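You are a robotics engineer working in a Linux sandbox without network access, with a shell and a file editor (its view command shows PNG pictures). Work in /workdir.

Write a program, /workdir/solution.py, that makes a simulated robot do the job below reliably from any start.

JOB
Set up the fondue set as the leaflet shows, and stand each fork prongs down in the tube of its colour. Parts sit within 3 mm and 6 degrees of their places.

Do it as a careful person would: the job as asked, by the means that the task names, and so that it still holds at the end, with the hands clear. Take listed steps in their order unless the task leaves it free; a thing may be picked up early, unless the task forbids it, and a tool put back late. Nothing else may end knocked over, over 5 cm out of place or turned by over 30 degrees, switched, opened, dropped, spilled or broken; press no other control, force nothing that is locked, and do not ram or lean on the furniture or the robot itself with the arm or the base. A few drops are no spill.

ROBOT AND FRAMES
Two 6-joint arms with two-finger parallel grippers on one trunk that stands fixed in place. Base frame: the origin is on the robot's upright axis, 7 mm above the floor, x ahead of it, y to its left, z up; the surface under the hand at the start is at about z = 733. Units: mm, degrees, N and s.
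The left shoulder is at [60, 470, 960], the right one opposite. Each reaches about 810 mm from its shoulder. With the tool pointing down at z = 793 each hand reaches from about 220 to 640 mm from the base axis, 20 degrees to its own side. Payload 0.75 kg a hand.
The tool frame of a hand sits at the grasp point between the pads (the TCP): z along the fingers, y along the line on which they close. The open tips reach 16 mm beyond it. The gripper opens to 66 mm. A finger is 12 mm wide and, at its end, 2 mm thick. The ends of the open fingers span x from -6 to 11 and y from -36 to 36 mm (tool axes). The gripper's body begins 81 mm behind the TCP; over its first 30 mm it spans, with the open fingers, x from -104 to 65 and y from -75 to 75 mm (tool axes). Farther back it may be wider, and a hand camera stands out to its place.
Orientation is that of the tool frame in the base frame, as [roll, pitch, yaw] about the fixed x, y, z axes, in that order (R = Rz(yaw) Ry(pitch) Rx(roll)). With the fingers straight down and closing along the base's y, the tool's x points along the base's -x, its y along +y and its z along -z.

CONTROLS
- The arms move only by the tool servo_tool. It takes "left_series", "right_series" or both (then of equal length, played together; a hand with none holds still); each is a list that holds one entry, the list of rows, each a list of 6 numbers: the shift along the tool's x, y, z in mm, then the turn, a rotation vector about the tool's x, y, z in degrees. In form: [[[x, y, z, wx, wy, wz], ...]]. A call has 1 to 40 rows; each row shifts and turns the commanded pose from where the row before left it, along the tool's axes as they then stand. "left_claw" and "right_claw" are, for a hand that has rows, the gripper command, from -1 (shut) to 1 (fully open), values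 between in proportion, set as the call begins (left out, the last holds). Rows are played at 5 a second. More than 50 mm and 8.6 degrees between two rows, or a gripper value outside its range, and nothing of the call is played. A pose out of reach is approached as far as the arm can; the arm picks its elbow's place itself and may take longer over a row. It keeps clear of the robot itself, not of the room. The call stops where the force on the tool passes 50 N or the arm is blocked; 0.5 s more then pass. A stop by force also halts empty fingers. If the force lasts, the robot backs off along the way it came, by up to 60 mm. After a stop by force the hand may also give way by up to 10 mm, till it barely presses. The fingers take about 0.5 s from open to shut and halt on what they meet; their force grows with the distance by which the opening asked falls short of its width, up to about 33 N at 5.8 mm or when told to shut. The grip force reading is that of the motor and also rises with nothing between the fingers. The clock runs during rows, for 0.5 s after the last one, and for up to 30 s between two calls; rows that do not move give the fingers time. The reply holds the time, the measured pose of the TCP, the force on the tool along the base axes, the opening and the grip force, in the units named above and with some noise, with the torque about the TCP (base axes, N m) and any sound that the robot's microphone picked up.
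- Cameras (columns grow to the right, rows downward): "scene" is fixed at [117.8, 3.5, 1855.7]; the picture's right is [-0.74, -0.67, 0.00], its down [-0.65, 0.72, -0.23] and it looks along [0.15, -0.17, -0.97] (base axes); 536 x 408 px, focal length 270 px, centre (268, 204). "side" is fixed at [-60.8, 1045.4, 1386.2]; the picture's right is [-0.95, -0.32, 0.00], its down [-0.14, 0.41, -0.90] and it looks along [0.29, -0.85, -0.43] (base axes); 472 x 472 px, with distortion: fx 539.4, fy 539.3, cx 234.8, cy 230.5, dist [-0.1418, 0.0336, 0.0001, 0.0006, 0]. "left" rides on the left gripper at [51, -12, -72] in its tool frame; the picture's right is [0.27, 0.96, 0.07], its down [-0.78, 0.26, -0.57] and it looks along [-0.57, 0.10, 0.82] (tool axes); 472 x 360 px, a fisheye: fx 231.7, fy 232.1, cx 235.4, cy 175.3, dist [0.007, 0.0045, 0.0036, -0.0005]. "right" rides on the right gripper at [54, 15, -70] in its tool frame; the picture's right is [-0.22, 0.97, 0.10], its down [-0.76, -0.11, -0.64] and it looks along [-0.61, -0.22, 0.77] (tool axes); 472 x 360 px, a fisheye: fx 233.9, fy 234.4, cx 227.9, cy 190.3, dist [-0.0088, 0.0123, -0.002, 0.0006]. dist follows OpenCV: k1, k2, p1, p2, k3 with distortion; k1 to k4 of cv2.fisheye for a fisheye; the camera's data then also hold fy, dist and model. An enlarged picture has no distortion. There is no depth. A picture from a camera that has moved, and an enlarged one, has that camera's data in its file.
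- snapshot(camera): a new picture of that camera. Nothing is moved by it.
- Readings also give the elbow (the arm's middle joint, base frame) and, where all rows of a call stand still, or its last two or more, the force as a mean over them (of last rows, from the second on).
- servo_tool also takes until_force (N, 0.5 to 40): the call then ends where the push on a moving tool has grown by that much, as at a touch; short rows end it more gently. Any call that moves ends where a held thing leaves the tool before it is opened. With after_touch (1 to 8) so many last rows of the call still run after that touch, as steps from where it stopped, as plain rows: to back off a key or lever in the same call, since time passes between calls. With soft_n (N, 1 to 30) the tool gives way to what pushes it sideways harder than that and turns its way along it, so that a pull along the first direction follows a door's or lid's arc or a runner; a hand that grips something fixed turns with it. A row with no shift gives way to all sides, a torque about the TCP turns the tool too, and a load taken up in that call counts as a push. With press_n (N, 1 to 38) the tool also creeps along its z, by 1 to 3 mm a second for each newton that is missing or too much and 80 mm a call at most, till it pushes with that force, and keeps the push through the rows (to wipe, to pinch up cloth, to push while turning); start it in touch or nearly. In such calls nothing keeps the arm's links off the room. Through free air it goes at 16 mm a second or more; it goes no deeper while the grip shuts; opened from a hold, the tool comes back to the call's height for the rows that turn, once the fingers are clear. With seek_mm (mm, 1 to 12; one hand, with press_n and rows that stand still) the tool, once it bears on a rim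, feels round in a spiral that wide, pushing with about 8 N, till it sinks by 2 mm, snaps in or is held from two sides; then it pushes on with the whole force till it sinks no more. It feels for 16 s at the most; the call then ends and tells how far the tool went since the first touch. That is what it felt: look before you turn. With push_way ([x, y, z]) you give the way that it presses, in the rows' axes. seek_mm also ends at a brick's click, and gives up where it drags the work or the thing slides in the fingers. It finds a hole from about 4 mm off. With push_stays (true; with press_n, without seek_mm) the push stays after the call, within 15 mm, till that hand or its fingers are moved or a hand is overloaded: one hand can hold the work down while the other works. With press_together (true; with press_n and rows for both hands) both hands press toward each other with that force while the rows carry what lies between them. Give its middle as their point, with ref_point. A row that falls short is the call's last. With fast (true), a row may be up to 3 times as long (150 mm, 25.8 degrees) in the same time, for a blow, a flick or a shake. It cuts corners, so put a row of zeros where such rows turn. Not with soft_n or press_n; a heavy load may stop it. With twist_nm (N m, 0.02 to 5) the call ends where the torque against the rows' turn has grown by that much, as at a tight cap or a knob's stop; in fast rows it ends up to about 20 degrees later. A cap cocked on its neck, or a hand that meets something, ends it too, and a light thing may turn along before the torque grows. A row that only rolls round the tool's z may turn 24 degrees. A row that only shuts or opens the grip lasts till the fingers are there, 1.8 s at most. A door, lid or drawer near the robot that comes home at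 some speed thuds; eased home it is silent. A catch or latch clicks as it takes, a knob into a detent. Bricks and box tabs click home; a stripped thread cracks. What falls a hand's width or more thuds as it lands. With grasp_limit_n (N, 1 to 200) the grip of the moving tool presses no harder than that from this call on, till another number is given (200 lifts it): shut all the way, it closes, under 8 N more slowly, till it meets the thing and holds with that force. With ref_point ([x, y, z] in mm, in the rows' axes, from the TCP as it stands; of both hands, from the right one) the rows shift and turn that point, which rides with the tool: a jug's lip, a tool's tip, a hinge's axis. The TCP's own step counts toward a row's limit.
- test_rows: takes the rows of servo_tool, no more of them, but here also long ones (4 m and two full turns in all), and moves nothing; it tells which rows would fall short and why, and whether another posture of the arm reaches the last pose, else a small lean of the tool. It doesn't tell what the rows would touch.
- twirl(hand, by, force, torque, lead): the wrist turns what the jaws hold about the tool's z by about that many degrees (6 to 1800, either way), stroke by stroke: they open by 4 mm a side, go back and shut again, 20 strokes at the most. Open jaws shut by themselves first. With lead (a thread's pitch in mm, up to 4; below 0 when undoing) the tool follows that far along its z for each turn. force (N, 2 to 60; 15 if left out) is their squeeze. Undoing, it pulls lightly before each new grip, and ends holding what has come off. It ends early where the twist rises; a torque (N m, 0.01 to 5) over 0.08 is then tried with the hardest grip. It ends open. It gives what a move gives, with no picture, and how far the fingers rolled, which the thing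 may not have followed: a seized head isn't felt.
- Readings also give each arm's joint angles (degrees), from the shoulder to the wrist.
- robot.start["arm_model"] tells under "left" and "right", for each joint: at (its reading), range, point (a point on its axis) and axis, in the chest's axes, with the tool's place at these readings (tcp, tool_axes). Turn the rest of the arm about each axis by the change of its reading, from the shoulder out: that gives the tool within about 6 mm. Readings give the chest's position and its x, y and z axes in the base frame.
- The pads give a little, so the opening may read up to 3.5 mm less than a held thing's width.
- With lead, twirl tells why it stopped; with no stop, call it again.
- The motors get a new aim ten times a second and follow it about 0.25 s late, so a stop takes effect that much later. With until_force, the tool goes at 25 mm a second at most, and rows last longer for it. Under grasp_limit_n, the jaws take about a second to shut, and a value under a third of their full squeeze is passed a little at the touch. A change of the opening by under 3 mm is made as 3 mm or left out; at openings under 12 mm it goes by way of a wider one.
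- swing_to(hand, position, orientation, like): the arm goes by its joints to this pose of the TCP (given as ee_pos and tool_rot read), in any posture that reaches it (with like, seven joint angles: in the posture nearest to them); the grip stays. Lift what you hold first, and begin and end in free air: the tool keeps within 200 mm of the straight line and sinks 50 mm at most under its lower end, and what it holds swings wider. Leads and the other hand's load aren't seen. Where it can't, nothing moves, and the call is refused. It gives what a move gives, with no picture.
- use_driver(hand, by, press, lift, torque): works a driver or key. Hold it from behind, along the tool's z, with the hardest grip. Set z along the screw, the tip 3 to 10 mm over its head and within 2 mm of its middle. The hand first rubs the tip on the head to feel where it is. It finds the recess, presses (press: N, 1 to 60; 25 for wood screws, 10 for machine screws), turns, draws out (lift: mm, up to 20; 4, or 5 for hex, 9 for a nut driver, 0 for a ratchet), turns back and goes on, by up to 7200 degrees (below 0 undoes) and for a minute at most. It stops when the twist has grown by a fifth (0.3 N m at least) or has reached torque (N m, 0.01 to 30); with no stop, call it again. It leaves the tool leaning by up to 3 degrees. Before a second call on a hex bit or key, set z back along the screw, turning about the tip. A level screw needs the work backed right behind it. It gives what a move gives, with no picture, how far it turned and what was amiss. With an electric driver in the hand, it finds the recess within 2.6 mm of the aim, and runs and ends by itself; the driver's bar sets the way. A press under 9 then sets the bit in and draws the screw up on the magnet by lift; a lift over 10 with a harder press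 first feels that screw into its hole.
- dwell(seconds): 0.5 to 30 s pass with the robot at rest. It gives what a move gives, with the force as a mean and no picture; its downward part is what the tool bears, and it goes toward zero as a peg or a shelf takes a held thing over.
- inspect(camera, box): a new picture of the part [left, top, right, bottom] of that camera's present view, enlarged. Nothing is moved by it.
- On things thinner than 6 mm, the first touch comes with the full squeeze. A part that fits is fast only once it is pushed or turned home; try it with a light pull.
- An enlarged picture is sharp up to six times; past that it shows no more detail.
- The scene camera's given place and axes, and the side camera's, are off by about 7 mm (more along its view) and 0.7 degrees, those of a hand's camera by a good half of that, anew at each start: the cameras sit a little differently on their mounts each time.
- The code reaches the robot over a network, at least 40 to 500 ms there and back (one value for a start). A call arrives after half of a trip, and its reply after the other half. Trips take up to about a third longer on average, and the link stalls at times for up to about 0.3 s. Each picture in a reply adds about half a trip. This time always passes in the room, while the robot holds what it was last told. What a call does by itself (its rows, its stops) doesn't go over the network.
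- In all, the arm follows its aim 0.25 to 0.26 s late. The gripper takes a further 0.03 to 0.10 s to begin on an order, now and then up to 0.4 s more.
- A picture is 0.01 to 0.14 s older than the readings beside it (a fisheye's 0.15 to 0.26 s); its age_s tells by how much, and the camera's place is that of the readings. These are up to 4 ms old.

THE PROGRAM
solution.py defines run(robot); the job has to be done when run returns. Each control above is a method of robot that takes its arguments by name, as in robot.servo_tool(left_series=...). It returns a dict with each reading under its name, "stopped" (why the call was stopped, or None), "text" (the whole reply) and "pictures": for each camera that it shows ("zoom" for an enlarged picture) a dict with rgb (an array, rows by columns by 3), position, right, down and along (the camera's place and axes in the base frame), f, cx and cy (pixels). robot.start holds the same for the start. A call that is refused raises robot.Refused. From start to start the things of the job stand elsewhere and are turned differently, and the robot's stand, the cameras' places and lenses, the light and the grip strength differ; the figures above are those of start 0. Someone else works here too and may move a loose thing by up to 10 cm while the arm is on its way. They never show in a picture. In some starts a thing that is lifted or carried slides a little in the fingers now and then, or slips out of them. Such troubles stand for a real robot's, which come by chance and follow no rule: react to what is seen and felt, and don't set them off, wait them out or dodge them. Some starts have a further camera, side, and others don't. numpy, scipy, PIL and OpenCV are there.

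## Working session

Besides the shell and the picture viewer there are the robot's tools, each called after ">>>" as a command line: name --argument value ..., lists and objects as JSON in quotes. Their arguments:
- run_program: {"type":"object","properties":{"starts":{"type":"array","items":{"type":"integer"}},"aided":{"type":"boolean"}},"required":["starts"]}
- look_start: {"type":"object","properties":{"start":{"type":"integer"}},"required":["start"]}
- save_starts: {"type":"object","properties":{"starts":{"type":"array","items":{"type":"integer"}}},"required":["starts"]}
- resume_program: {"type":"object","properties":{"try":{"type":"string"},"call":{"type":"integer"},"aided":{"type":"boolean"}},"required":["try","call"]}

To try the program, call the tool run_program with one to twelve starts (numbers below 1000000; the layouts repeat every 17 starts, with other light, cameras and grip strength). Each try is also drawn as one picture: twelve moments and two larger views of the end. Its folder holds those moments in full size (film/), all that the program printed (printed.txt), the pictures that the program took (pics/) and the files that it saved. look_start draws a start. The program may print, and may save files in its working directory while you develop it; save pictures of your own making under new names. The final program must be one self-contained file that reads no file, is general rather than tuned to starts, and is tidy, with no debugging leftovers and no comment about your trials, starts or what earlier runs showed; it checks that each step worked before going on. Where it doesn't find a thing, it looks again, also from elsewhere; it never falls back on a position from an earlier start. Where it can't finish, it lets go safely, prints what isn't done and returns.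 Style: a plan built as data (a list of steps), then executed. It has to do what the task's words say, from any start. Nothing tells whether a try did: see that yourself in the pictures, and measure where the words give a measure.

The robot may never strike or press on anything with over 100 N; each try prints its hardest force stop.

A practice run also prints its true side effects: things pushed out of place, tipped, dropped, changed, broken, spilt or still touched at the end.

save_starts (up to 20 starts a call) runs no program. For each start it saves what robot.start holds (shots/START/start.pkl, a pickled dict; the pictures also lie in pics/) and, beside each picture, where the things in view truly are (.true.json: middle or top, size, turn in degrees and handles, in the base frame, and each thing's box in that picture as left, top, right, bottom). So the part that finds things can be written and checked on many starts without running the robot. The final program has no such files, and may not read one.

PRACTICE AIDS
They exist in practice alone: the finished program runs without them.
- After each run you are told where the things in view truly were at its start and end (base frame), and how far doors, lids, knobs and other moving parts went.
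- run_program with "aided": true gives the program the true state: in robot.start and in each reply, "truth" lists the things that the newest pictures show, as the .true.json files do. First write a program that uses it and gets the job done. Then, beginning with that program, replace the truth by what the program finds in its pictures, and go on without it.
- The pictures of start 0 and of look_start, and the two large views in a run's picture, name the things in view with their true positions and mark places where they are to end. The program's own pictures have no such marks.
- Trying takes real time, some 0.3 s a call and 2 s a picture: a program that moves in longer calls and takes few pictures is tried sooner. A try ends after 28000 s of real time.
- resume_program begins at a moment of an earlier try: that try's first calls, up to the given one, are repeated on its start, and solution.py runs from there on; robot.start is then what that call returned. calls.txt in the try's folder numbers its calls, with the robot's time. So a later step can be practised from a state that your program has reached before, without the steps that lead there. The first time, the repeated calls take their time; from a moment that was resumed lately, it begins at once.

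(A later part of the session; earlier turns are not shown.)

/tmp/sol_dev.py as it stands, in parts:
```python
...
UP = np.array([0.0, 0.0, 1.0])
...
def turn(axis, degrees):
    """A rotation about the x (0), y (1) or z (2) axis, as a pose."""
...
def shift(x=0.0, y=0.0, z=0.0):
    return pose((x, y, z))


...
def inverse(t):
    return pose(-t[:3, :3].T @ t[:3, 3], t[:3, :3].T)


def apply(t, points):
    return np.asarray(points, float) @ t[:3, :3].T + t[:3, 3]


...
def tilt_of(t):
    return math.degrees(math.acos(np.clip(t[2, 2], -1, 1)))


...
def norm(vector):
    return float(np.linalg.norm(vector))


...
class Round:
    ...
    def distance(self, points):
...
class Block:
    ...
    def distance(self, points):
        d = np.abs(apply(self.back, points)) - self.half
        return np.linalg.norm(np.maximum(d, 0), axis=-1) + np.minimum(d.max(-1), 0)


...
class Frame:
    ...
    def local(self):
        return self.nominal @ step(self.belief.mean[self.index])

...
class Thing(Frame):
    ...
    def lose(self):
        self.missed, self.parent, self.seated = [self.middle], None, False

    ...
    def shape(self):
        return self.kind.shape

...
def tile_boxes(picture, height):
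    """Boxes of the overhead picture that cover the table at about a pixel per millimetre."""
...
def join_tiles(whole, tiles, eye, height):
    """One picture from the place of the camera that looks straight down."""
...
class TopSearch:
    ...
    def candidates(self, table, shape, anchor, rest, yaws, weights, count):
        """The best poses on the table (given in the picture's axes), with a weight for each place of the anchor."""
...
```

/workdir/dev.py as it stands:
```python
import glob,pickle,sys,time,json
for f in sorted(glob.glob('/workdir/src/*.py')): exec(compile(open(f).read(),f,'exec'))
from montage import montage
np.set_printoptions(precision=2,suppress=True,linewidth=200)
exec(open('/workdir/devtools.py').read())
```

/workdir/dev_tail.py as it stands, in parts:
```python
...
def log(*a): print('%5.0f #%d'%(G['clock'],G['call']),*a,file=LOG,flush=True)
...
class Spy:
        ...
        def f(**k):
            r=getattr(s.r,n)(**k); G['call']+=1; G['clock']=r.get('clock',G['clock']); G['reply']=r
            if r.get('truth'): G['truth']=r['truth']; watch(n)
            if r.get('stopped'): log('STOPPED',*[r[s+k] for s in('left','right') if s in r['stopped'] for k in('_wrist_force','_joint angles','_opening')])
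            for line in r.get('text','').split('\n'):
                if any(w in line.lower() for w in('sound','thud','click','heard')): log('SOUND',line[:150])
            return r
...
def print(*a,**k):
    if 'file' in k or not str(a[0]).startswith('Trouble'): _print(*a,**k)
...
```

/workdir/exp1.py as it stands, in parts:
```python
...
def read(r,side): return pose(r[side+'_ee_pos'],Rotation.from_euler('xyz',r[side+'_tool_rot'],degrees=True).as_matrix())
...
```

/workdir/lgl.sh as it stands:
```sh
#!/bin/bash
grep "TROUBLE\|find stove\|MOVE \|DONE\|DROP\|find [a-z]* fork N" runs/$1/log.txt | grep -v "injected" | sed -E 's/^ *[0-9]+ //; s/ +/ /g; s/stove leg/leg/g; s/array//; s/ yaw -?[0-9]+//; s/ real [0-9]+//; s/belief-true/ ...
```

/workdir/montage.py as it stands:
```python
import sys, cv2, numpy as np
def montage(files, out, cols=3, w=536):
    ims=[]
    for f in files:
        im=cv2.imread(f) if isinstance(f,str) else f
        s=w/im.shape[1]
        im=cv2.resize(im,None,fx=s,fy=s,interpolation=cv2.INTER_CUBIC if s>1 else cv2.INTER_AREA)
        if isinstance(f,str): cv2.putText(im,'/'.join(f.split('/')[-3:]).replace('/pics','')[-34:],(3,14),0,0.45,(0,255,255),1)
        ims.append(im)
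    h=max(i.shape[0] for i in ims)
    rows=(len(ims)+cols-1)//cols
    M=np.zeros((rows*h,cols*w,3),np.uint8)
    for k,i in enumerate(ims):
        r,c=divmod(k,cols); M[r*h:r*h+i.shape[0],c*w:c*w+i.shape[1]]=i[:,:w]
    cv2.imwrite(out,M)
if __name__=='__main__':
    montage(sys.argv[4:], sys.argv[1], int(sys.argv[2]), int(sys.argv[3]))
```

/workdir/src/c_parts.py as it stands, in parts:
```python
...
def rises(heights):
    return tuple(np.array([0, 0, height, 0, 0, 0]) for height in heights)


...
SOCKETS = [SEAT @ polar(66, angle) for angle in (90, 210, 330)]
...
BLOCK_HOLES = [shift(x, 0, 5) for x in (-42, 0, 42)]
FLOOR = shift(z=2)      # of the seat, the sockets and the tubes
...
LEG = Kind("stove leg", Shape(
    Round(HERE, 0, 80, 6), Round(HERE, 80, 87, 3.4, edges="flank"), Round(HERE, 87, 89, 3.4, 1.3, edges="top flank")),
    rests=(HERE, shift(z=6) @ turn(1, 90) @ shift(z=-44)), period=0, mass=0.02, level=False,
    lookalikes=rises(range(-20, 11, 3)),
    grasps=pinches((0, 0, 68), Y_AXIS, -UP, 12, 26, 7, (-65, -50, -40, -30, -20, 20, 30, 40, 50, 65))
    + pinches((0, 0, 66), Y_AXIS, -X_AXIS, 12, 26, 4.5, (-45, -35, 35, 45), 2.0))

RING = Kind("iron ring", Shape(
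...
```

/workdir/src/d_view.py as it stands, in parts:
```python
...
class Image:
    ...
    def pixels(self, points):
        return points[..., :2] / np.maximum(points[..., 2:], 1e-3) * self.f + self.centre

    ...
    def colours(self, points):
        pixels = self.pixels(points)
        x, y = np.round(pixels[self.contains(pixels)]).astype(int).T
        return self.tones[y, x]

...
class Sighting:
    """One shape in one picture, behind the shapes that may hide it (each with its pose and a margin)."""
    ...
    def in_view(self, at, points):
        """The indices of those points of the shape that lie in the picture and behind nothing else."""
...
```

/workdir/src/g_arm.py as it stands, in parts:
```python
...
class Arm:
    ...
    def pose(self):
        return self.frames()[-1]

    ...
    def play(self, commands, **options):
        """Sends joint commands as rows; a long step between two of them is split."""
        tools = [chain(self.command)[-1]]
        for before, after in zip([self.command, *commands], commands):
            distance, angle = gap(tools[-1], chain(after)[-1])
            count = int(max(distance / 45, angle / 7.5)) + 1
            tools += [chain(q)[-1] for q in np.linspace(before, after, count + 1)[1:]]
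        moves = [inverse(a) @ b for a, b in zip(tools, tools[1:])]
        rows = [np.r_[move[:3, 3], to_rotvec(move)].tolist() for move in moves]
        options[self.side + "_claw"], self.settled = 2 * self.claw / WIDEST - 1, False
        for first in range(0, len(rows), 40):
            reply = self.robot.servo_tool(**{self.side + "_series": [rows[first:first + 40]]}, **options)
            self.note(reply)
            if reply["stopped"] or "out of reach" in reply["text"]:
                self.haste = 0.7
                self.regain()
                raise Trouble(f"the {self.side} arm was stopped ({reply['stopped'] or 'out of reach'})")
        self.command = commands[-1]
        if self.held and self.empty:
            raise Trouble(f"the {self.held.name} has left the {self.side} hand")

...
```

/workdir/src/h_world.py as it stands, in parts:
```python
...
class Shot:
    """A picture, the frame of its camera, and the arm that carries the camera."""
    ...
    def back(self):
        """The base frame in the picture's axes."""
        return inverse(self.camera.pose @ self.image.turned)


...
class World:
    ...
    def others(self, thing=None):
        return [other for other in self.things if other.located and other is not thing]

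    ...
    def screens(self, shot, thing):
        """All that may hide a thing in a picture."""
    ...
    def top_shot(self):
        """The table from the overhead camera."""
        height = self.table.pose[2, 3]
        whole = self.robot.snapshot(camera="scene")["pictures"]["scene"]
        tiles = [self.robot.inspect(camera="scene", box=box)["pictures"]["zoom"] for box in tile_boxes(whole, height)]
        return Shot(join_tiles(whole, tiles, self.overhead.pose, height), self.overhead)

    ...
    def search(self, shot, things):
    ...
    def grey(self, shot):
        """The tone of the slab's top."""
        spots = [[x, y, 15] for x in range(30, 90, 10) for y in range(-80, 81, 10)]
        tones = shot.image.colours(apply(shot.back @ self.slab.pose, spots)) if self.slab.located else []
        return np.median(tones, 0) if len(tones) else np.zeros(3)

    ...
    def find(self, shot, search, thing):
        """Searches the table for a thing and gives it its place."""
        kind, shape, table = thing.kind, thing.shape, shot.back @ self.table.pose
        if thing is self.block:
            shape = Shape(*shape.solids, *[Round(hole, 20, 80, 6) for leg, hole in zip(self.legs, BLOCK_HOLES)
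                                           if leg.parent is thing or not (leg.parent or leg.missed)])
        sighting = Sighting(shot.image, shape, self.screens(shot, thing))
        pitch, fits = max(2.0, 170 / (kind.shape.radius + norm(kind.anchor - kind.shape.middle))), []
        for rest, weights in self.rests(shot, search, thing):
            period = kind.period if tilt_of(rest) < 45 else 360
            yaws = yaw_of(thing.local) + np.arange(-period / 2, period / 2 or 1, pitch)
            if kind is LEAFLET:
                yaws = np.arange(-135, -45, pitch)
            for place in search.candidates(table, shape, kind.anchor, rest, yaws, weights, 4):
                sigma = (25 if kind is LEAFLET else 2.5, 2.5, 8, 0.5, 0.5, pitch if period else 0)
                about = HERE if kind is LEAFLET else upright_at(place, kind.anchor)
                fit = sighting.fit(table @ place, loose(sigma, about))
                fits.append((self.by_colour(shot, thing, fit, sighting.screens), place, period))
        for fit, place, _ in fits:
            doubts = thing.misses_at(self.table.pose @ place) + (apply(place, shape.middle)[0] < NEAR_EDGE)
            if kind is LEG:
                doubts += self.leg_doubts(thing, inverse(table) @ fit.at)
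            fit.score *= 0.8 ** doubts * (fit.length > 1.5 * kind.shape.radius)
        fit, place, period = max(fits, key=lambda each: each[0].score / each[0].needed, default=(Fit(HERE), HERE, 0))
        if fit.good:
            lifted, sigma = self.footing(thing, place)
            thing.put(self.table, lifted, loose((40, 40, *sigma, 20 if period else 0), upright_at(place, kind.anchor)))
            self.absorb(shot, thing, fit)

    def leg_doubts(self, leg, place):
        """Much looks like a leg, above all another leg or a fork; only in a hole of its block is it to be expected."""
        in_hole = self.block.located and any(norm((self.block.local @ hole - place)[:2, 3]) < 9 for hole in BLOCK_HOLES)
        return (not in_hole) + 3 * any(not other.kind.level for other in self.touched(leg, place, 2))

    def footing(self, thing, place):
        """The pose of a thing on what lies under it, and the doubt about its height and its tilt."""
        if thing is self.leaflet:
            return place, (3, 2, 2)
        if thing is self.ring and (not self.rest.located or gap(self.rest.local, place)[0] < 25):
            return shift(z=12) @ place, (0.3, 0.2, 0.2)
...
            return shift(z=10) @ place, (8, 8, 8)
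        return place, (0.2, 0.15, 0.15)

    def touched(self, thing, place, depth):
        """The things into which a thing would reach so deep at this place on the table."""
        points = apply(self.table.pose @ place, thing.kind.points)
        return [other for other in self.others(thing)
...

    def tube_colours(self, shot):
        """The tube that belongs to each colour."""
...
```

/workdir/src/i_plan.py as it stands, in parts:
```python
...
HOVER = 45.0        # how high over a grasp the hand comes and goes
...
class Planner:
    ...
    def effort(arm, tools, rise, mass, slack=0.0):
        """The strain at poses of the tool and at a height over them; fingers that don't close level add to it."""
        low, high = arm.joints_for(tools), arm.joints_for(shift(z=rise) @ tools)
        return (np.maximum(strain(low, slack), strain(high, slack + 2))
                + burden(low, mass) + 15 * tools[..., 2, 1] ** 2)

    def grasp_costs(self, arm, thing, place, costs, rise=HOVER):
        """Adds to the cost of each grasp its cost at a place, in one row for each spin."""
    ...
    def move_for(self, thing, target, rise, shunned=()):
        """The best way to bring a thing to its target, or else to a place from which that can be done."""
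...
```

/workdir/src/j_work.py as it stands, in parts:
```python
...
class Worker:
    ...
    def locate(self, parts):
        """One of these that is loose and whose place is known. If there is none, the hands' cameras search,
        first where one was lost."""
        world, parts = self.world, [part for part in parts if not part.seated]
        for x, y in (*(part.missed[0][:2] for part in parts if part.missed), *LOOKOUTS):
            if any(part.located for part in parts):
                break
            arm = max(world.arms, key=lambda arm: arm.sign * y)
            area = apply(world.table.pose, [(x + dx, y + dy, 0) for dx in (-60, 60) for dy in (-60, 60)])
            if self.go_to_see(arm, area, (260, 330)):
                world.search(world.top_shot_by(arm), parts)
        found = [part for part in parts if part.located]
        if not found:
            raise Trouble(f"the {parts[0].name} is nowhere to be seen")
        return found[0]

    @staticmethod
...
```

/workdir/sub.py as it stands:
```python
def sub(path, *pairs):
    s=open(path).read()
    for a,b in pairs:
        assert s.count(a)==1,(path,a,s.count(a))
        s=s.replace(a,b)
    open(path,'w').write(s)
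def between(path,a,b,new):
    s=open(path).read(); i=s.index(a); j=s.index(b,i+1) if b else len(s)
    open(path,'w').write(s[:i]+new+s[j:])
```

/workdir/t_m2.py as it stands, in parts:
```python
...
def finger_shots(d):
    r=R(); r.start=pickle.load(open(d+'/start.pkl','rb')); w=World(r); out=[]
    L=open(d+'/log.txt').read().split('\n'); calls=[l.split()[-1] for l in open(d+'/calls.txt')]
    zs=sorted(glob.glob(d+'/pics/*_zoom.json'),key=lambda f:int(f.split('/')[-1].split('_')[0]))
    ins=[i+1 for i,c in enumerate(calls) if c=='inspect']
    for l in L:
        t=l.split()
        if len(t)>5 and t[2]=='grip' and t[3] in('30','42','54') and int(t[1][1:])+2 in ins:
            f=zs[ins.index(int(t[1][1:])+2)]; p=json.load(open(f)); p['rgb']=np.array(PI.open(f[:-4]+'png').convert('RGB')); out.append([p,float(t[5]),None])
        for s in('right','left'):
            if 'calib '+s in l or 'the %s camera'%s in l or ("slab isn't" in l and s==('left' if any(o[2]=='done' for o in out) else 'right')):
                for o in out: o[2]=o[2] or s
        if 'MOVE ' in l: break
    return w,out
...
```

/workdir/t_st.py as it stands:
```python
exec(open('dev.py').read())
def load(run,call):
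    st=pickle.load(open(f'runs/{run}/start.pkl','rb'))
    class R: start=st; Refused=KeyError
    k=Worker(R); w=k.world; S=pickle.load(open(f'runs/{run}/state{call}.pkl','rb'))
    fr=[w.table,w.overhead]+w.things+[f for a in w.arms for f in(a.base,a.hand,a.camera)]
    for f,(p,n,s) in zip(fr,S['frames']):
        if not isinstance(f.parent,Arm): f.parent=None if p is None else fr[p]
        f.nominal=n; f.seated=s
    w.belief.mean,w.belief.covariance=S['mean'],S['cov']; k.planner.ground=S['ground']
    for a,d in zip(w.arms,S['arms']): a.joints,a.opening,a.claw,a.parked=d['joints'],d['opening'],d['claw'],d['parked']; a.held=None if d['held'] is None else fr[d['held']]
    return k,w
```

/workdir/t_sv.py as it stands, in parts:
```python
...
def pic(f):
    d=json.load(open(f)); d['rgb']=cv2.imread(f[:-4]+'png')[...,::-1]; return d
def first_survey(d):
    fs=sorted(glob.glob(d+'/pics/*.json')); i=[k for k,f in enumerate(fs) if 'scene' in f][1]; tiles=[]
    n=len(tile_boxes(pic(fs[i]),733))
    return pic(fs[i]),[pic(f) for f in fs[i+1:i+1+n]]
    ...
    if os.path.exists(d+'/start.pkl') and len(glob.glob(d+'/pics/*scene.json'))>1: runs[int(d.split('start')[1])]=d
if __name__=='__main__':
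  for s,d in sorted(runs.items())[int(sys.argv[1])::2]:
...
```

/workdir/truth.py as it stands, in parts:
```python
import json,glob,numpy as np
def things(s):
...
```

```bash
cd /workdir && cat > t_dr.py <<'E'
_n=__name__; __name__='x'
exec(open('t_sv.py').read()); exec(open('t_st.py').read().split('\n',1)[1])
def survey_after(w,run,call,skip=0):
    d='runs/'+run; snaps=[int(l.split()[0]) for l in open(d+'/calls.txt') if 'snapshot' in l]
    fs=sorted(glob.glob(d+'/pics/*.json'),key=lambda f:int(os.path.basename(f).split('_')[0])); sc=[i for i,f in enumerate(fs) if 'scene' in f][1:]
    i=sc[next(k for k,c in enumerate(snaps) if c>call)+skip]; whole=pic(fs[i]); m=len(tile_boxes(whole,w.table.pose[2,3]))
    return Shot(join_tiles(whole,[pic(f) for f in fs[i+1:i+1+m]],w.overhead.pose,w.table.pose[2,3]),w.overhead)
def cases(name='stove leg',runs='068'):
    for d in sorted(glob.glob(f'runs/{runs}_start*')):
        for l in open(d+'/log.txt'):
            if 'TROUBLE' in l and 'has left' in l and name in l:
                run,call=d[5:],int(l.split()[1][1:]); k,w=load(run,call); arm=next(a for a in w.arms if a.held); th=arm.held; th.lose(); arm.held=None
                for a in w.arms: a.parked=True
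                for t in w.legs:
                    if t.parent is w.table and t.local[0,3]>690: t.parent=None
                yield run,call,k,w,th,survey_after(w,run,call)
if _n=='__main__':
    F=[]; f0=Sighting.fit; ims=[]
    def fit(self,*a,**k): x=f0(self,*a,**k); F.append((x,x.score)); return x
    Sighting.fit=fit
    for run,call,k,w,th,shot in cases():
        F.clear(); w.search(shot,[th]); B=inverse(w.block.pose)@inverse(shot.back)
        print(len(ims),run[-3:],call,' | '.join('%.2f %s %d'%(s,np.round(apply(B@f.at,(0,0,44))).astype(int),round(tilt_of(B@f.at))) for f,s in sorted(F,key=lambda f:-f[1])[:3]))
        x,y=shot.image.pixels((shot.back@w.block.pose)[:3,3]).astype(int); im=np.pad(shot.image.rgb,((150,150),(150,150),(0,0)))[y:y+300,x:x+300,::-1].copy(); cv2.putText(im,str(len(ims)),(5,20),0,.7,(255,255,255),2); ims.append(im)
    montage(ims,'m.png',6,260)
E
python3 t_dr.py
```

```text
0 147 103 0.79 [-103    5    5] 90 | 0.77 [-103    7   14] 90 | 0.74 [-103    4    2] 90
1 147 258 0.54 [ -9 -23  51] 0 | 0.43 [-44  16  49] 0 | 0.41 [-4 16 50] 0
2 147 411 0.69 [ 4 -8 25] 90 | 0.63 [ 4 -7 29] 90 | 0.62 [ 4 -7 28] 90
3 156 80 0.55 [-152  473   12] 90 | 0.49 [-135  470   10] 90 | 0.43 [-121  466   11] 90
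4 156 180 0.69 [-4  0 49] 0 | 0.64 [ 6  2 26] 1 | 0.64 [38  0 51] 0
5 157 80 0.71 [ 1  1 52] 0 | 0.71 [-60   4  49] 0 | 0.52 [ 182 -373   12] 90
6 157 164 0.71 [ 6 25 28] 90 | 0.71 [10 28 39] 90 | 0.70 [12 29 43] 90
7 157 274 0.71 [ 5 24 29] 90 | 0.71 [ 7 25 33] 90 | 0.69 [ 50 -19  50] 0
8 158 92 0.54 [-56  -8  48] 0 | 0.44 [411 -90  13] 90 | 0.42 [417 -85  13] 90
9 158 190 0.61 [ -4 -22  50] 0 | 0.50 [416 -84  14] 90 | 0.45 [442 -64  13] 90
10 158 274 0.63 [ 50 -16  49] 0 | 0.44 [443 -65  13] 90 | 0.43 [413 -93  21] 90
11 159 112 0.60 [-208  358   21] 90 | 0.59 [-40   4  50] 0 | 0.57 [-34   5  39] 0
12 159 233 0.69 [ 15 -13  63] 0 | 0.59 [ 23 -12  52] 0 | 0.53 [-170  352   21] 90
13 159 324 0.69 [45 23 49] 0 | 0.60 [-180  355   20] 90 | 0.53 [-189  354   23] 90
14 160 87 0.66 [ 2  1 50] 0 | 0.64 [44  1 49] 0 | 0.52 [-1  0 56] 0
15 160 146 0.59 [41  4 50] 0 | 0.58 [-7 -6 50] 0 | 0.52 [-11  -7  55] 0
16 160 297 0.70 [42 -2 50] 0 | 0.66 [-41   0  50] 0 | 0.51 [-5 -3 50] 0
```

View /workdir/m.png

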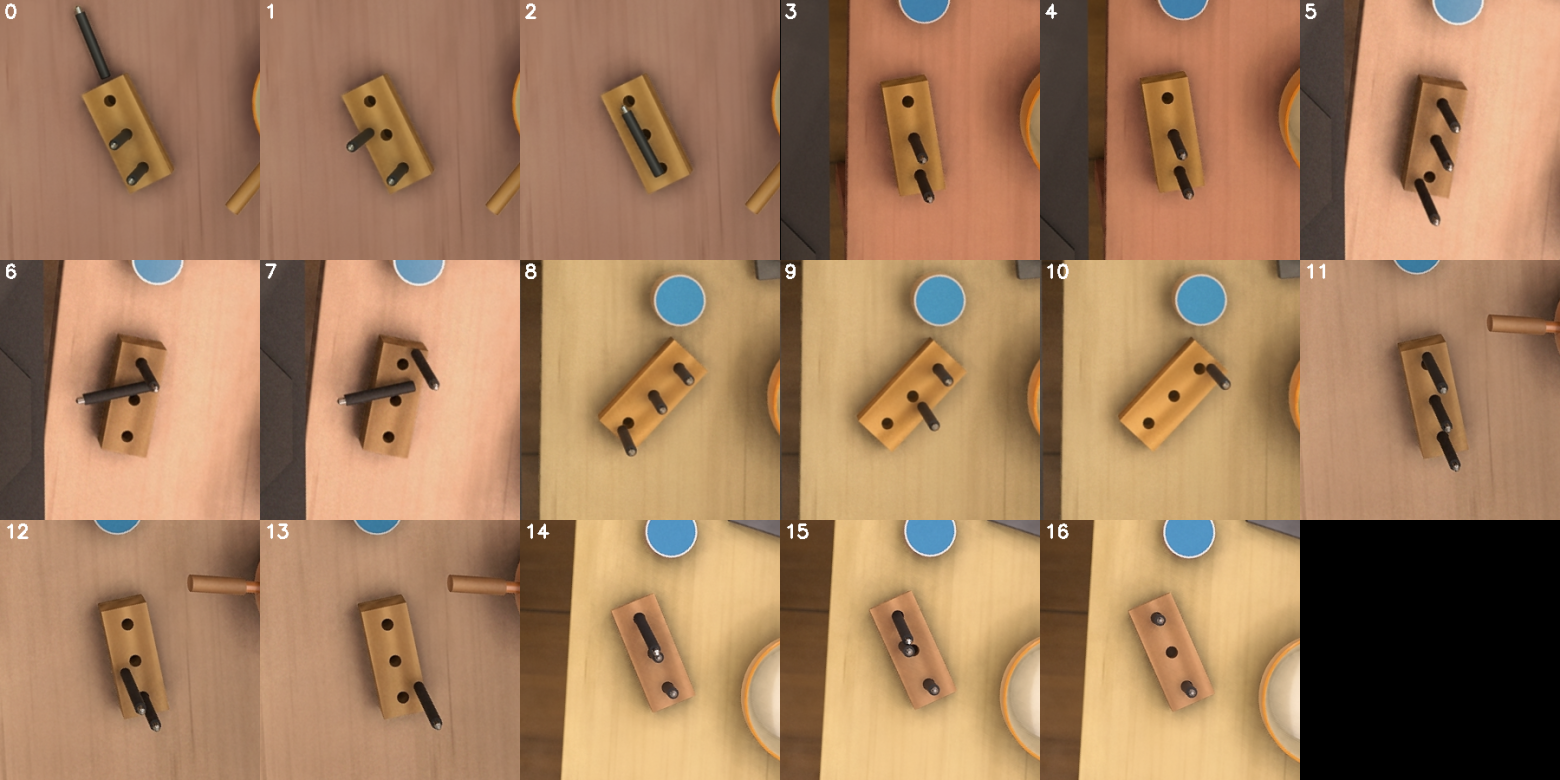

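```bash
cd /workdir && cat > t_dr2.py <<'E'
exec(open('t_dr.py').read().replace("_n=__name__","_n='x'"))
F=[]; f0=Sighting.fit; ims=[]
def fit(self,*a,**k): x=f0(self,*a,**k); F.append((x,x.score)); return x
Sighting.fit=fit
BODY=np.outer(range(4,78,4),UP)
for i,(run,call,k,w,th,shot) in enumerate(cases()):
    F.clear(); w.search(shot,[th]); B=inverse(w.block.pose)@inverse(shot.back); out=[]; seen=[]
    for f,s in sorted(F,key=lambda f:-f[1]):
        m=apply(B@f.at,(0,0,44))
        if s<.42 or any(norm(m-q)<12 for q in seen): continue
        seen.append(m); pts=BODY[Sighting(shot.image,th.shape,w.screens(shot,th)).in_view(f.at,BODY)]
        t=(shot.image.colours(apply(f.at,pts))-w.grey(shot)).mean(1) if len(pts) else [0]
        out.append('%.2f %s %d <%.2f %.2f>'%(s,np.round(m).astype(int),round(tilt_of(B@f.at)),np.median(t),np.percentile(t,80)))
        if norm(m)>150 and len(ims)<12 and i in(3,5,8,11,12,14):
            x,y=shot.image.pixels(apply(f.at,(0,0,44))).astype(int); im=np.ascontiguousarray(shot.image.rgb[...,::-1]).copy()
            for u in shot.image.pixels(apply(f.at,BODY[[0,-1]])): cv2.circle(im,tuple(u.astype(int).tolist()),2,(0,0,255),-1)
            ims.append(np.pad(im,((90,90),(90,90),(0,0)))[y:y+180,x:x+180])
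    print(i,re.sub(' +',' ',' | '.join(out[:4])))
montage(ims,'m.png',6,220)
E
python3 t_dr2.py
```

```text
0 0.79 [-103 5 5] 90 <-0.25 -0.20> | 0.66 [-107 14 39] 90 <-0.25 -0.21> | 0.62 [-101 11 28] 90 <-0.24 -0.20> | 0.45 [39 7 76] 1 <-0.53 -0.49>
1 0.54 [ -9 -23 51] 0 <-0.49 -0.44> | 0.43 [-44 16 49] 0 <0.11 0.13>
2 0.69 [ 4 -8 25] 90 <0.00 0.00> | 0.43 [-43 12 36] 1 <-0.23 0.13>
3 0.55 [-152 473 12] 90 <0.03 0.08> | 0.49 [-135 470 10] 90 <0.21 0.22> | 0.43 [-121 466 11] 90 <0.22 0.26>
4 0.69 [-4 0 49] 0 <-0.71 -0.60> | 0.64 [ 6 2 26] 1 <-0.71 -0.50> | 0.64 [38 0 51] 0 <0.00 0.00> | 0.52 [-95 459 14] 90 <0.10 0.20>
5 0.71 [ 1 1 52] 0 <0.00 0.00> | 0.71 [-60 4 49] 0 <-0.95 -0.91> | 0.52 [ 182 -373 12] 90 <0.03 0.06> | 0.51 [ 162 -372 13] 90 <0.01 0.05>
6 0.71 [ 6 25 28] 90 <-0.56 -0.53> | 0.71 [10 28 39] 90 <-0.55 -0.54> | 0.50 [ 186 -373 12] 90 <-0.00 0.06> | 0.50 [ 167 -374 6] 90 <0.00 0.00>
7 0.71 [ 5 24 29] 90 <-0.55 -0.53> | 0.69 [ 50 -19 50] 0 <-0.86 -0.79> | 0.50 [ 173 -371 13] 90 <0.02 0.04>
8 0.54 [-56 -8 48] 0 <-0.53 -0.40> | 0.44 [411 -90 13] 90 <0.23 0.32>
9 0.61 [ -4 -22 50] 0 <-0.55 -0.48> | 0.50 [416 -84 14] 90 <0.20 0.23> | 0.45 [442 -64 13] 90 <0.24 0.31>
10 0.63 [ 50 -16 49] 0 <-0.49 -0.43> | 0.44 [443 -65 13] 90 <0.25 0.32> | 0.43 [413 -93 21] 90 <-0.48 -0.45>
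11 0.60 [-208 358 21] 90 <0.00 0.00> | 0.59 [-40 4 50] 0 <-0.72 -0.68> | 0.57 [-34 5 39] 0 <-0.71 -0.50> | 0.48 [-558 -148 46] 0 <-0.87 -0.86>
12 0.69 [ 15 -13 63] 0 <-0.76 -0.74> | 0.59 [ 23 -12 52] 0 <-0.75 -0.69> | 0.53 [-170 352 21] 90 <0.00 0.00> | 0.50 [-558 -148 47] 0 <-0.86 -0.85>
13 0.69 [45 23 49] 0 <-0.78 -0.74> | 0.60 [-180 355 20] 90 <0.00 0.00> | 0.51 [-208 357 25] 90 <-0.59 -0.54> | 0.51 [38 21 31] 90 <-0.78 0.04>
14 0.66 [ 2 1 50] 0 <0.00 0.00> | 0.64 [44 1 49] 0 <0.00 0.00> | 0.48 [-3 4 29] 90 <-0.69 -0.05> | 0.46 [10 4 29] 90 <-0.42 -0.02>
15 0.59 [41 4 50] 0 <0.00 0.00> | 0.58 [-7 -6 50] 0 <-0.21 -0.01> | 0.47 [ 97 388 8] 90 <0.36 0.37> | 0.47 [118 384 9] 90 <0.36 0.38>
16 0.70 [42 -2 50] 0 <-0.57 -0.18> | 0.66 [-41 0 50] 0 <-0.21 -0.06> | 0.51 [-5 -3 50] 0 <-0.78 -0.77> | 0.48 [136 376 9] 90 <0.38 0.39>
```

View /workdir/m.png

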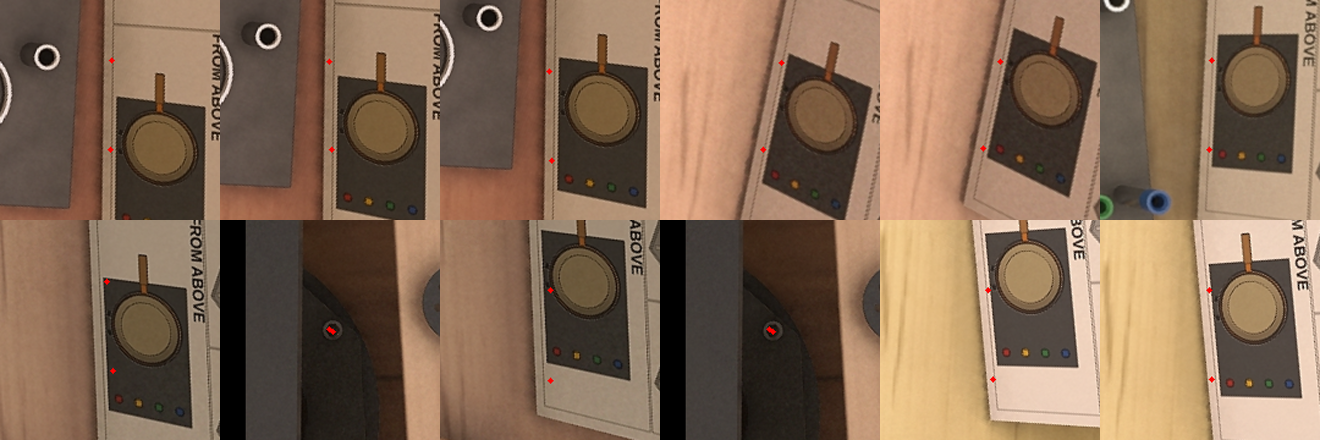

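```bash
cd /workdir && python3 - <<'E'
from sub import sub
sub('src/h_world.py',
("""        if thing.kind.mass and self.touched(thing, place, 4):
            return shift(z=10) @ place, (8, 8, 8)
        return place, (0.2, 0.15, 0.15)

    def touched(self, thing, place, depth):
        \"\"\"The things into which a thing would reach so deep at this place on the table.\"\"\"
        points = apply(self.table.pose @ place, thing.kind.points)
        return [other for other in self.others(thing)
                if other.shape.distance(apply(inverse(other.pose), points)).min() < -depth]
""","""        points = apply(self.table.pose @ place, thing.kind.points)
        touched = [other for other in self.others(thing) if thing.kind.mass
                   and other.shape.distance(apply(inverse(other.pose), points)).min() < -4]
        return (shift(z=10) @ place, (8, 8, 8)) if touched else (place, (0.2, 0.15, 0.15))
"""),
("""        \"\"\"Much looks like a leg, above all another leg or a fork; only in a hole of its block is it to be expected.\"\"\"
        in_hole = self.block.located and any(norm((self.block.local @ hole - place)[:2, 3]) < 9 for hole in BLOCK_HOLES)
        return (not in_hole) + 3 * any(not other.kind.level for other in self.touched(leg, place, 2))
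""","""        \"\"\"The edges of many things look like a leg; only in a hole of its block is one to be expected.\"\"\"
        middle = apply(self.table.pose @ place, leg.shape.middle[None])
        inside = any(other.shape.distance(apply(inverse(other.pose), middle)) < 5
                     for other in self.others(leg) if other not in (self.slab, self.block))
        in_hole = self.block.located and any(norm((self.block.local @ hole - place)[:2, 3]) < 9 for hole in BLOCK_HOLES)
        return 3 * inside + (not in_hole)
"""),
("""            for place in search.candidates(table, shape, kind.anchor, rest, yaws, weights, 4):
""","""            places = search.candidates(table, shape, kind.anchor, rest, yaws, weights, 4)
            if kind is LEG and period:
                places += [place @ END_FOR_END for place in places]
            for place in places:
"""))
sub('src/c_parts.py',
("""    lookalikes=rises(range(-20, 11, 3)),
""","""    anchor=(0, 0, 40), lookalikes=rises(range(-20, 11, 3)),
"""),
("(-45, -35, 35, 45), 2.0))\n","(-45, -35, -22, 22, 35, 45), 2.0))\n\nEND_FOR_END = shift(z=80) @ turn(0, 180)    # leaves a leg as it was, but for its pin\n"))
E
cat > t_dr3.py <<'E'
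exec(open('t_dr.py').read().replace("_n=__name__","_n='x'"))
F=[]; f0=Sighting.fit; ims=[]
def fit(self,*a,**k): x=f0(self,*a,**k); F.append((x,x.score)); return x
Sighting.fit=fit
for i,(run,call,k,w,th,shot) in enumerate(cases()):
    F.clear(); w.search(shot,[th]); B=inverse(w.block.pose)@inverse(shot.back); out=[]; seen=[]
    for f,s in sorted(F,key=lambda f:-f[0].score):
        m=apply(B@f.at,(0,0,0))
        if f.score<.3 or any(norm(m-q)<12 for q in seen): continue
        seen.append(m); out.append('%.2f %s %d'%(f.score,np.round(m).astype(int),round(tilt_of(B@f.at))))
    mv=''
    if th.located:
        try: m=k.planner.move_for(th,w.slab.pose@SOCKETS[0]@FLOOR,48); mv='cost %.1f g%d %s'%(m.cost,[g is m.grasp for g in LEG.grasps].index(True),m.spot is None)
        except Trouble: mv='NOWAY'
    print(i,re.sub(' +',' ',' | '.join(out[:3])),mv)
E
python3 t_dr3.py
```

```text
0 0.64 [-147 7 3] 90 | 0.63 [-138 10 15] 90 | 0.59 [-125 6 3] 90 NOWAY
1 0.45 [52 22 15] 90 | 0.43 [ -9 -23 7] 0 | 0.43 [27 23 18] 90 NOWAY
2 0.69 [48 -6 26] 90 | 0.65 [-40 -8 29] 90 | 0.48 [-27 -8 26] 90 cost 31.5 g30 True
3  
4 0.70 [-3 0 5] 0 | 0.66 [ 6 2 -18] 0 | 0.41 [-17 -3 37] 0 cost 0.6 g14 True
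5 0.56 [-60 4 5] 0 | 0.34 [-84 -11 39] 90 | 0.33 [-16 32 33] 90 cost 0.7 g6 True
6 0.59 [ 22 -15 29] 90 | 0.56 [ 27 -12 41] 90 | 0.50 [-9 58 26] 90 NOWAY
7 0.57 [ 22 -17 28] 90 | 0.55 [ 50 -19 6] 0 | 0.47 [-10 56 25] 90 NOWAY
8 0.42 [-56 -8 4] 0 | 0.39 [53 27 29] 90 cost 2.7 g18 True
9 0.49 [ -4 -22 6] 0 | 0.33 [-36 16 6] 0 cost 3.6 g18 True
10 0.52 [-28 23 15] 90 | 0.50 [ 50 -16 5] 0 | 0.50 [52 23 15] 90 NOWAY
11 0.59 [-40 4 7] 0 | 0.45 [-34 5 -5] 0 | 0.36 [30 20 28] 90 cost 11.0 g4 False
12 0.53 [ 14 -13 19] 0 | 0.50 [ 22 -12 6] 0 | 0.38 [-29 -23 29] 90 cost 11.6 g4 False
13 0.65 [82 32 23] 90 | 0.60 [ 4 11 17] 90 | 0.55 [45 22 6] 0 cost 14.5 g29 True
14 0.32 [-67 -1 31] 90 | 0.31 [12 4 37] 90 
15 0.48 [-8 -6 6] 0 | 0.38 [38 4 29] 90 | 0.32 [-252 -86 2] 0 cost 12.1 g21 True
16 0.72 [42 -2 6] 0 | 0.51 [-6 -3 6] 0 cost 16.8 g30 True
```

```bash
cd /workdir && python3 - <<'E'
from sub import sub
sub('src/h_world.py',
("""                doubts += self.leg_doubts(thing, inverse(table) @ fit.at)
            fit.score *= 0.8 ** doubts * (fit.length > 1.5 * kind.shape.radius)
""","""                doubts += self.leg_doubts(shot, thing, fit.at)
            fit.score *= 0.8 ** doubts * (fit.length > 1.5 * kind.shape.radius - 15)
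"""),
("""    def leg_doubts(self, leg, place):
        \"\"\"The edges of many things look like a leg; only in a hole of its block is one to be expected.\"\"\"
        middle = apply(self.table.pose @ place, leg.shape.middle[None])
        inside = any(other.shape.distance(apply(inverse(other.pose), middle)) < 5
                     for other in self.others(leg) if other not in (self.slab, self.block))
        in_hole = self.block.located and any(norm((self.block.local @ hole - place)[:2, 3]) < 9 for hole in BLOCK_HOLES)
        return 3 * inside + (not in_hole)
""","""    def leg_doubts(self, shot, leg, at):
        \"\"\"The edges of many things look like a leg. But it is darker than the slab, lies within no other thing,
        and most likely stands in its block.\"\"\"
        place, grey = inverse(shot.back) @ at, self.grey(shot)
        tones = shot.image.colours(apply(at, LEG.points[LEG.points[:, 2] > 20] * [0.7, 0.7, 0.85]))
        light = grey.any() and np.sum((tones - grey).mean(1) < -0.12) < 0.6 * len(tones)
        inside = any(other.shape.distance(apply(inverse(other.pose) @ place, [LEG.anchor])) < 5
                     for other in self.others(leg) if other not in (self.slab, self.block))
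        in_hole = self.block.located and any(norm((self.block.pose @ hole - place)[:2, 3]) < 9 for hole in BLOCK_HOLES)
        return 3 * inside + (1 + 3 * light) * (not in_hole)
"""))
E
python3 t_dr3.py; cat > t_dr4.py <<'E'
exec(open('t_dr.py').read().replace("_n=__name__","_n='x'"))
for i,(run,call,k,w,th,shot) in enumerate(cases()):
    if i not in (0,6): continue
    w.search(shot,[th]); p=k.planner; arm=w.arms[0]
    for flip in (0,1):
        P=th.pose@END_FOR_END if flip else th.pose
        tools=P@LEG.turns[:,None]@LEG.grips; e=p.effort(arm,tools,HOVER,LEG.mass)
        print(i,flip,'effort',e.min(0)[20:],'\n   pick',p.grasp_costs(arm,th,P,np.zeros(len(LEG.grasps))).min(0)[20:],'\n   put',p.grasp_costs(arm,th,w.slab.pose@SOCKETS[0]@FLOOR,np.zeros(len(LEG.grasps)),48).min(0)[20:])
E
python3 t_dr4.py
```

```text
0 0.64 [-147 7 3] 90 | 0.63 [-138 10 15] 90 | 0.59 [-125 6 3] 90 NOWAY
1 0.43 [ -9 -23 7] 0 cost 31.8 g30 True
2 0.69 [48 -6 26] 90 | 0.65 [-40 -8 29] 90 | 0.48 [-27 -8 26] 90 cost 31.5 g30 True
3  
4 0.70 [-3 0 5] 0 | 0.66 [ 6 2 -18] 0 | 0.41 [-17 -3 37] 0 cost 0.6 g14 True
5 0.56 [-60 4 5] 0 | 0.34 [-84 -11 39] 90 | 0.33 [-16 32 33] 90 cost 0.7 g6 True
6 0.59 [ 22 -15 29] 90 | 0.56 [ 27 -12 41] 90 | 0.50 [-9 58 26] 90 NOWAY
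7 0.57 [ 22 -17 28] 90 | 0.55 [ 50 -19 6] 0 | 0.47 [-10 56 25] 90 NOWAY
8 0.42 [-56 -8 4] 0 cost 2.7 g18 True
9 0.49 [ -4 -22 6] 0 cost 3.6 g18 True
10 0.50 [ 50 -16 5] 0 cost 3.4 g12 True
11 0.59 [-40 4 7] 0 | 0.45 [-34 5 -5] 0 | 0.36 [30 20 28] 90 cost 11.0 g4 False
12 0.53 [ 14 -13 19] 0 | 0.50 [ 22 -12 6] 0 | 0.38 [-29 -23 29] 90 cost 11.6 g4 False
13 0.60 [ 4 11 17] 90 | 0.55 [45 22 6] 0 | 0.41 [-4 10 31] 90 cost 13.9 g29 True
14 0.39 [-44 -2 6] 0 | 0.32 [-67 -1 31] 90 | 0.31 [12 4 37] 90 cost 12.1 g21 True
15 0.48 [-8 -6 6] 0 | 0.38 [38 4 29] 90 | 0.36 [-47 -3 4] 0 cost 12.1 g21 True
16 0.72 [42 -2 6] 0 | 0.66 [-41 0 7] 0 | 0.51 [-6 -3 6] 0 cost 16.8 g30 True
0 0 effort [1.49 1.16 0.31 0.   0.   0.   1.53 1.24 0.54 0.   0.   0.  ] 
   pick [ inf  inf  inf 0.09  inf  inf 2.28 1.29 0.64  inf  inf  inf] 
   put [27.19 16.86   inf   inf   inf   inf   inf   inf   inf 12.61 15.22 26.48]
0 1 effort [1.58 1.33 0.75 0.05 0.   0.   1.41 1.09 0.16 0.   0.   0.  ] 
   pick [ inf 2.64 0.75 9.3   inf  inf  inf  inf 0.16 0.   1.66  inf] 
   put [27.19 16.86   inf   inf   inf   inf   inf   inf   inf 12.61 15.22 26.48]
6 0 effort [11.18  9.98  6.35  0.03  0.    0.    4.53  4.39  3.74  6.59 10.17 11.32] 
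   pick [ inf  inf  inf 2.71  inf  inf  inf  inf 6.07  inf  inf  inf] 
   put [0.69 0.69  inf  inf  inf  inf  inf  inf  inf 1.13 0.64 0.63]
6 1 effort [4.71 4.58 4.11 4.21 6.84 8.61 9.32 6.65 3.94 0.   0.   0.  ] 
   pick [inf inf inf inf inf inf inf inf inf inf inf inf] 
   put [0.69 0.69  inf  inf  inf  inf  inf  inf  inf 1.13 0.64 0.63]
```

```bash
cd /workdir && python3 - <<'E'
from sub import sub
sub('src/h_world.py',
("""        inside = any(other.shape.distance(apply(inverse(other.pose) @ place, [LEG.anchor])) < 5
                     for other in self.others(leg) if other not in (self.slab, self.block))
""","""        inside = any(other.shape.distance(apply(inverse(other.pose) @ place, [LEG.anchor]))
                     < (-3 if other in (self.slab, self.block) else 5) for other in self.others(leg))
"""))
sub('src/c_parts.py',("(-45, -35, -22, 22, 35, 45)","(-45, -35, 35, 45)"))
sub('src/j_work.py',("        return found[0]\n","        return min(found, key=lambda part: len(part.missed))\n"))
E
python3 t_dr3.py | sed -n '1,3p;13,17p'; ./lgl.sh 068_start156 1 200 | sed -n '/fork/,$p' | grep -v " leg" | head -30; ./lgl.sh 068_start147 1 200 | sed -n '/fork/,$p' | grep -v " leg" | head -24
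```

```text
0 0.64 [-147 7 3] 90 | 0.63 [-138 10 15] 90 | 0.59 [-125 6 3] 90 NOWAY
1 0.43 [ -9 -23 7] 0 cost 31.8 g26 True
2 0.69 [48 -6 26] 90 | 0.65 [-40 -8 29] 90 | 0.48 [-27 -8 26] 90 cost 31.5 g26 True
12 0.53 [ 14 -13 19] 0 | 0.50 [ 22 -12 6] 0 | 0.38 [-29 -23 29] 90 cost 11.6 g4 False
13 0.55 [45 22 6] 0 | 0.41 [-4 10 31] 90 | 0.38 [-13 9 46] 90 cost 11.7 g4 False
14 0.39 [-44 -2 6] 0 | 0.32 [-67 -1 31] 90 | 0.31 [12 4 37] 90 cost 12.1 g21 True
15 0.48 [-8 -6 6] 0 | 0.38 [38 4 29] 90 | 0.36 [-47 -3 4] 0 cost 12.1 g21 True
16 0.72 [42 -2 6] 0 | 0.66 [-41 0 7] 0 | 0.51 [-6 -3 6] 0 cost 16.8 g26 True
#399 MOVE red fork left cost 1.4 grasp 5 final
#456 DONE red fork
#468 MOVE yellow fork left cost 0.8 grasp 3 final
#518 DONE yellow fork
#530 MOVE green fork left cost 4.2 grasp 5 final
#582 DONE green fork
#595 MOVE blue fork left cost 6.6 grasp 3 final
#615 DROP blue fork
#617 T blue fork has left the left hand
#629 find blue fork NOT FOUND
#635 find blue fork NOT FOUND
#642 find blue fork NOT FOUND
#649 find blue fork NOT FOUND
#656 find blue fork NOT FOUND
#663 find blue fork NOT FOUND
#671 Tre is no way to grip the blue fork and to put it in its place
#681 find blue fork NOT FOUND
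#687 find blue fork NOT FOUND
#694 find blue fork NOT FOUND
#701 find blue fork NOT FOUND
#708 find blue fork NOT FOUND
#715 find blue fork NOT FOUND
#722 find blue fork NOT FOUND
#729 find blue fork NOT FOUND
#729 T blue fork is nowhere to be seen
#740 find blue fork NOT FOUND
#746 find blue fork NOT FOUND
#753 find blue fork NOT FOUND
#760 find blue fork NOT FOUND
#767 find blue fork NOT FOUND
#476 MOVE blue fork left cost 4.5 grasp 6 [393.6 103.2 742.1]
#513 MOVE blue fork right cost 0.4 grasp 2 final
#532 DROP blue fork
#534 T blue fork has left the right hand
#547 MOVE blue fork right cost 1.2 grasp 1 final
#606 DONE blue fork
#617 MOVE green fork left cost 4.4 grasp 6 [368.6 78.2 741.7]
#636 DROP green fork
#638 T green fork has left the left hand
#650 MOVE green fork left cost 4.4 grasp 7 [368.6 78.2 741.4]
#684 MOVE green fork right cost 0.2 grasp 3 final
#740 DONE green fork
#753 MOVE yellow fork left cost 4.3 grasp 16 [268.6 53.2 741.4]
#783 MOVE yellow fork right cost 0.2 grasp 3 final
#837 DONE yellow fork
#849 MOVE red fork left cost 5.7 grasp 19 [343.6 103.2 741.8]
#882 MOVE red fork right cost 0.2 grasp 3 final
#895 T red fork isn't where it was
#908 MOVE red fork right cost 5.5 grasp 23 final
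#931 DROP red fork
#933 T red fork has left the right hand
#946 MOVE red fork left cost 8.2 grasp 27 [368.6 103.2 741.9]
#982 MOVE red fork right cost 0.4 grasp 2 final
#1034 DONE red fork
```

```bash
cd /workdir && python3 - <<'E'
from sub import sub
sub('src/j_work.py',("key=lambda part: len(part.missed))","key=lambda part: len(part.missed) // 2)"))
E
awk '{n=substr($2,2)+0} n>=270&&n<=312' runs/068_start147/log.txt | grep -v "creep\|slab score\|block score" | sed -E 's/ +/ /g' | cut -c1-170
```

```text
 431 #270 find stove leg (array([ 359.4, -389.4, 788. ]), 7, 'true [ 305.9 -238.4 69.5] yaw 133 tilt 0 belief-true [ 2.9 0.4 -13.2]')
 431 #270 survey slab 0.66/2647, leaf 0.59/1499, caqu 0.74/1175, ring 0.74/1122, rest 0.66/641, bloc 0.62/539, cove 0.80/784, cup 0.77/639, tin 0.80/459, red 0.64/555, ye
 431 #270 MOVE stove leg right cost 33.3 grasp 26 final real 487
 450 #271 travel right err [-0.3 -0.5 0.6] q [ 40 21 116 -38 78 153] open 26.0
 451 #273 pic 41 stove leg score 0.89 len 178 d [ 1.3 0.2 13.4 -3.9 5.2 -0. ] 
 451 #273 stove leg tilt 0.6 true [ 305.9 -238.4 69.5] yaw 133 tilt 0 belief-true [3.2 0.3 0.3]
 456 #275 hover 13 [-0.9 -0.8 12.8]
 457 #277 pic 42 stove leg score 0.87 len 196 d [ 0.4 -0.1 0.6 -0.6 0.1 -0. ] 
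 457 #277 stove leg tilt 0.2 true [ 305.9 -238.4 69.5] yaw 133 tilt 0 belief-true [3.3 0.4 0.7]
 459 #278 hover 4 [1.1 0.1 3.6]
 460 #279 sink [-0.2 0.1 -0.6]
 462 #280 grip 0 -> 10.9 30.7
 464 #281 straight err [ 0.8 0.5 -0.3] 0.3 open 10.9
 465 #283 pic 43 stove leg score 0.89 len 155 d [ 0.4 -0. -0. -0.8 -0.1 -0. ] 
 465 #283 stove leg tilt 0.8 true [ 305.9 -238.4 112.5] yaw 134 tilt 1 belief-true [2.4 0.4 2.3]
 477 #285 travel right err [-0.1 0.4 -0.9] q [ 29 62 39 45 35 -56] open 10.8
 484 #286 travel left err [-0.3 -1.7 -0.5] q [-65 52 66 81 56 -31] open 66.0
 485 #288 slab tilt 0.2 true [ 0. -0. 43.5] yaw 0 tilt 0 belief-true [0. 0. 0.]
 485 #289 pic 45 stove leg score 0.61 len 135 d [ 2.4 2.3 0. 3.6 1.1 -2.7] 
 485 #289 stove leg tilt 3.1 true [-41.9 65.7 108.5] yaw -76 tilt 0 belief-true [-0.4 0.7 -0.4]
 485 #291 pic 46 stove leg score 0.82 len 63 d [-0.1 -1.7 -0.3 -2.5 -0.6 2.2] 
 485 #291 pic 47 stove leg score 0.87 len 114 d [-0.4 -0. 0. -0.1 0.2 -1.4] 
 485 #291 stove leg tilt 0.3 true [-41.9 65.7 108.5] yaw -76 tilt 0 belief-true [-0.8 0.2 -0. ]
 492 #294 hover 30 [-0.2 0.2 28.9]
 494 #296 pic 48 stove leg score 0.59 len 136 d [ 2.4 1.8 -0.7 2.8 0.4 -2. ] 
 494 #296 stove leg tilt 2.4 true [-40.8 66.7 91.5] yaw -74 tilt 1 belief-true [-1.1 -0. -0.7]
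 494 #298 pic 49 stove leg score 0.82 len 121 d [-3.1 -1.6 -0.2 -2.8 0.1 2. ] 
 494 #298 pic 50 stove leg score 0.85 len 61 d [ 0.4 -0.1 0.8 -0.1 -0.7 0. ] 
 494 #298 stove leg tilt 0.6 true [-40.8 66.7 91.5] yaw -74 tilt 1 belief-true [-4.4 0.9 -0.1]
 502 #303 hover 25.5 [ 0.2 0.4 25.5]
 513 #309 STOPPED [0.4, 0.1, 0.2] [28.9, 67.9, 0.0, 32.3, 45.5, 36.2, -58.2] 10.9
 513 #309 REGAIN right [ 0.3 -0.7 0.6 0.2 -0.5 -0.3 0. 0.2 0.1 0.1 0.1 0. ]
 514 #310 TROUBLE the right arm was stopped (stopped in row 8 (right hand): the force on the tool passed its limit at 50 N (the readings are from after the stop); the com
 516 #311 straight err [ 0. 0.1 -4.1] 0.3 open 10.8
```

```bash
cd /workdir && awk '{n=substr($2,2)+0} n>=288&&n<=309' runs/068_start147/log.txt | grep "creep\|slab score" | sed -E 's/ +/ /g' | cut -c1-170; python3 -c "
from montage import montage; import cv2
montage([cv2.imread('runs/068_start147/o%03d.jpg'%i) for i in (48,49,50)],'m.png',3,420)"; sed -n '/def sink/,/def grip/p' src/g_arm.py
```

```text
 485 #288 pic 44 slab score 0.50 len 2199 d [ 0.3 0.1 -0.3 -0.1 0. 0. ] 
 485 #289 pic 45 slab score 0.53 len 1154 d [-0.3 0.2 0.2 0.2 -0. -0. ] 
 485 #291 pic 46 slab score 0.00 len 0 d [0. 0. 0. 0. 0. 0.] MISS
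 485 #291 pic 47 slab score 0.76 len 68 d [-1.3 -0.3 0.4 -0.1 0.1 0.1] 
 490 #292 creep err [-0.7 2.7 0.6] 0.4 sl 0+-0+- open 10.8
 491 #293 creep err [-1.5 -1.4 -5. ] 0.9 sl -+0++- open 10.8
 492 #294 creep err [-0.2 0.2 -1.1] 0.6 sl 0-0+-- open 10.8
 494 #296 pic 48 slab score 0.52 len 1144 d [-0. 0.2 0. 0. -0. -0. ] 
 494 #298 pic 49 slab score 0.29 len 91 d [-0.9 -0.4 0. 0. 0.2 0.1] MISS
 494 #298 pic 50 slab score 0.00 len 0 d [ 0. -0. -0. 0. 0. 0.] MISS
 497 #299 creep err [0.4 1.7 3.4] 0.9 sl 0+0+0- open 10.8
 498 #300 creep err [2.1 1.2 2.4] 0.5 sl 0+0--+ open 10.8
 500 #301 creep err [2.6 1.1 5. ] 0.3 sl 000-++ open 10.8
 501 #302 creep err [0.7 0.4 0. ] 0.6 sl 0+0-++ open 10.8
 502 #303 creep err [0.2 0.4 0. ] 0.8 sl 000+++ open 10.8
 503 #304 creep err [0.6 2. 2. ] 0.7 sl 0+0+-- open 10.8
 505 #305 creep err [1.5 3.7 4.7] 0.4 sl 0+0--0 open 10.8
 507 #306 creep err [-0.3 3.3 3.2] 0.8 sl 0+0-0+ open 10.8
 508 #307 creep err [0.5 3.9 3.4] 0.9 sl 0+0--+ open 10.8
 510 #308 creep err [0.2 3.6 7.3] 0.7 sl -+0++- open 10.8
    def sink(self, tool, point, floor=0.0):
        """Goes down to a height over a pose, or until it bears lightly on something; returns the height."""
        height, stalls, stride = self.offset(tool, point)[2], 0, 4.5
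        while height > floor + 0.9 and stalls < 2:
            aim = max(height - stride, floor) - 2.5 * stalls
            self.creep(shift(z=aim) @ tool, point, (9, 0, 18), False)
            before, height = height, self.offset(tool, point)[2]
            if before - height < 0.3 * (before - aim):
                stalls += 1
            else:
                stalls, stride = 0, min(stride + 1.5, 10)
        if stalls:
            self.relax()
        return height

    def relax(self):
        """Stops pushing."""
        self.follow([self.joints], free=False)

    def grip(self, opening, rows=3, **options):
```

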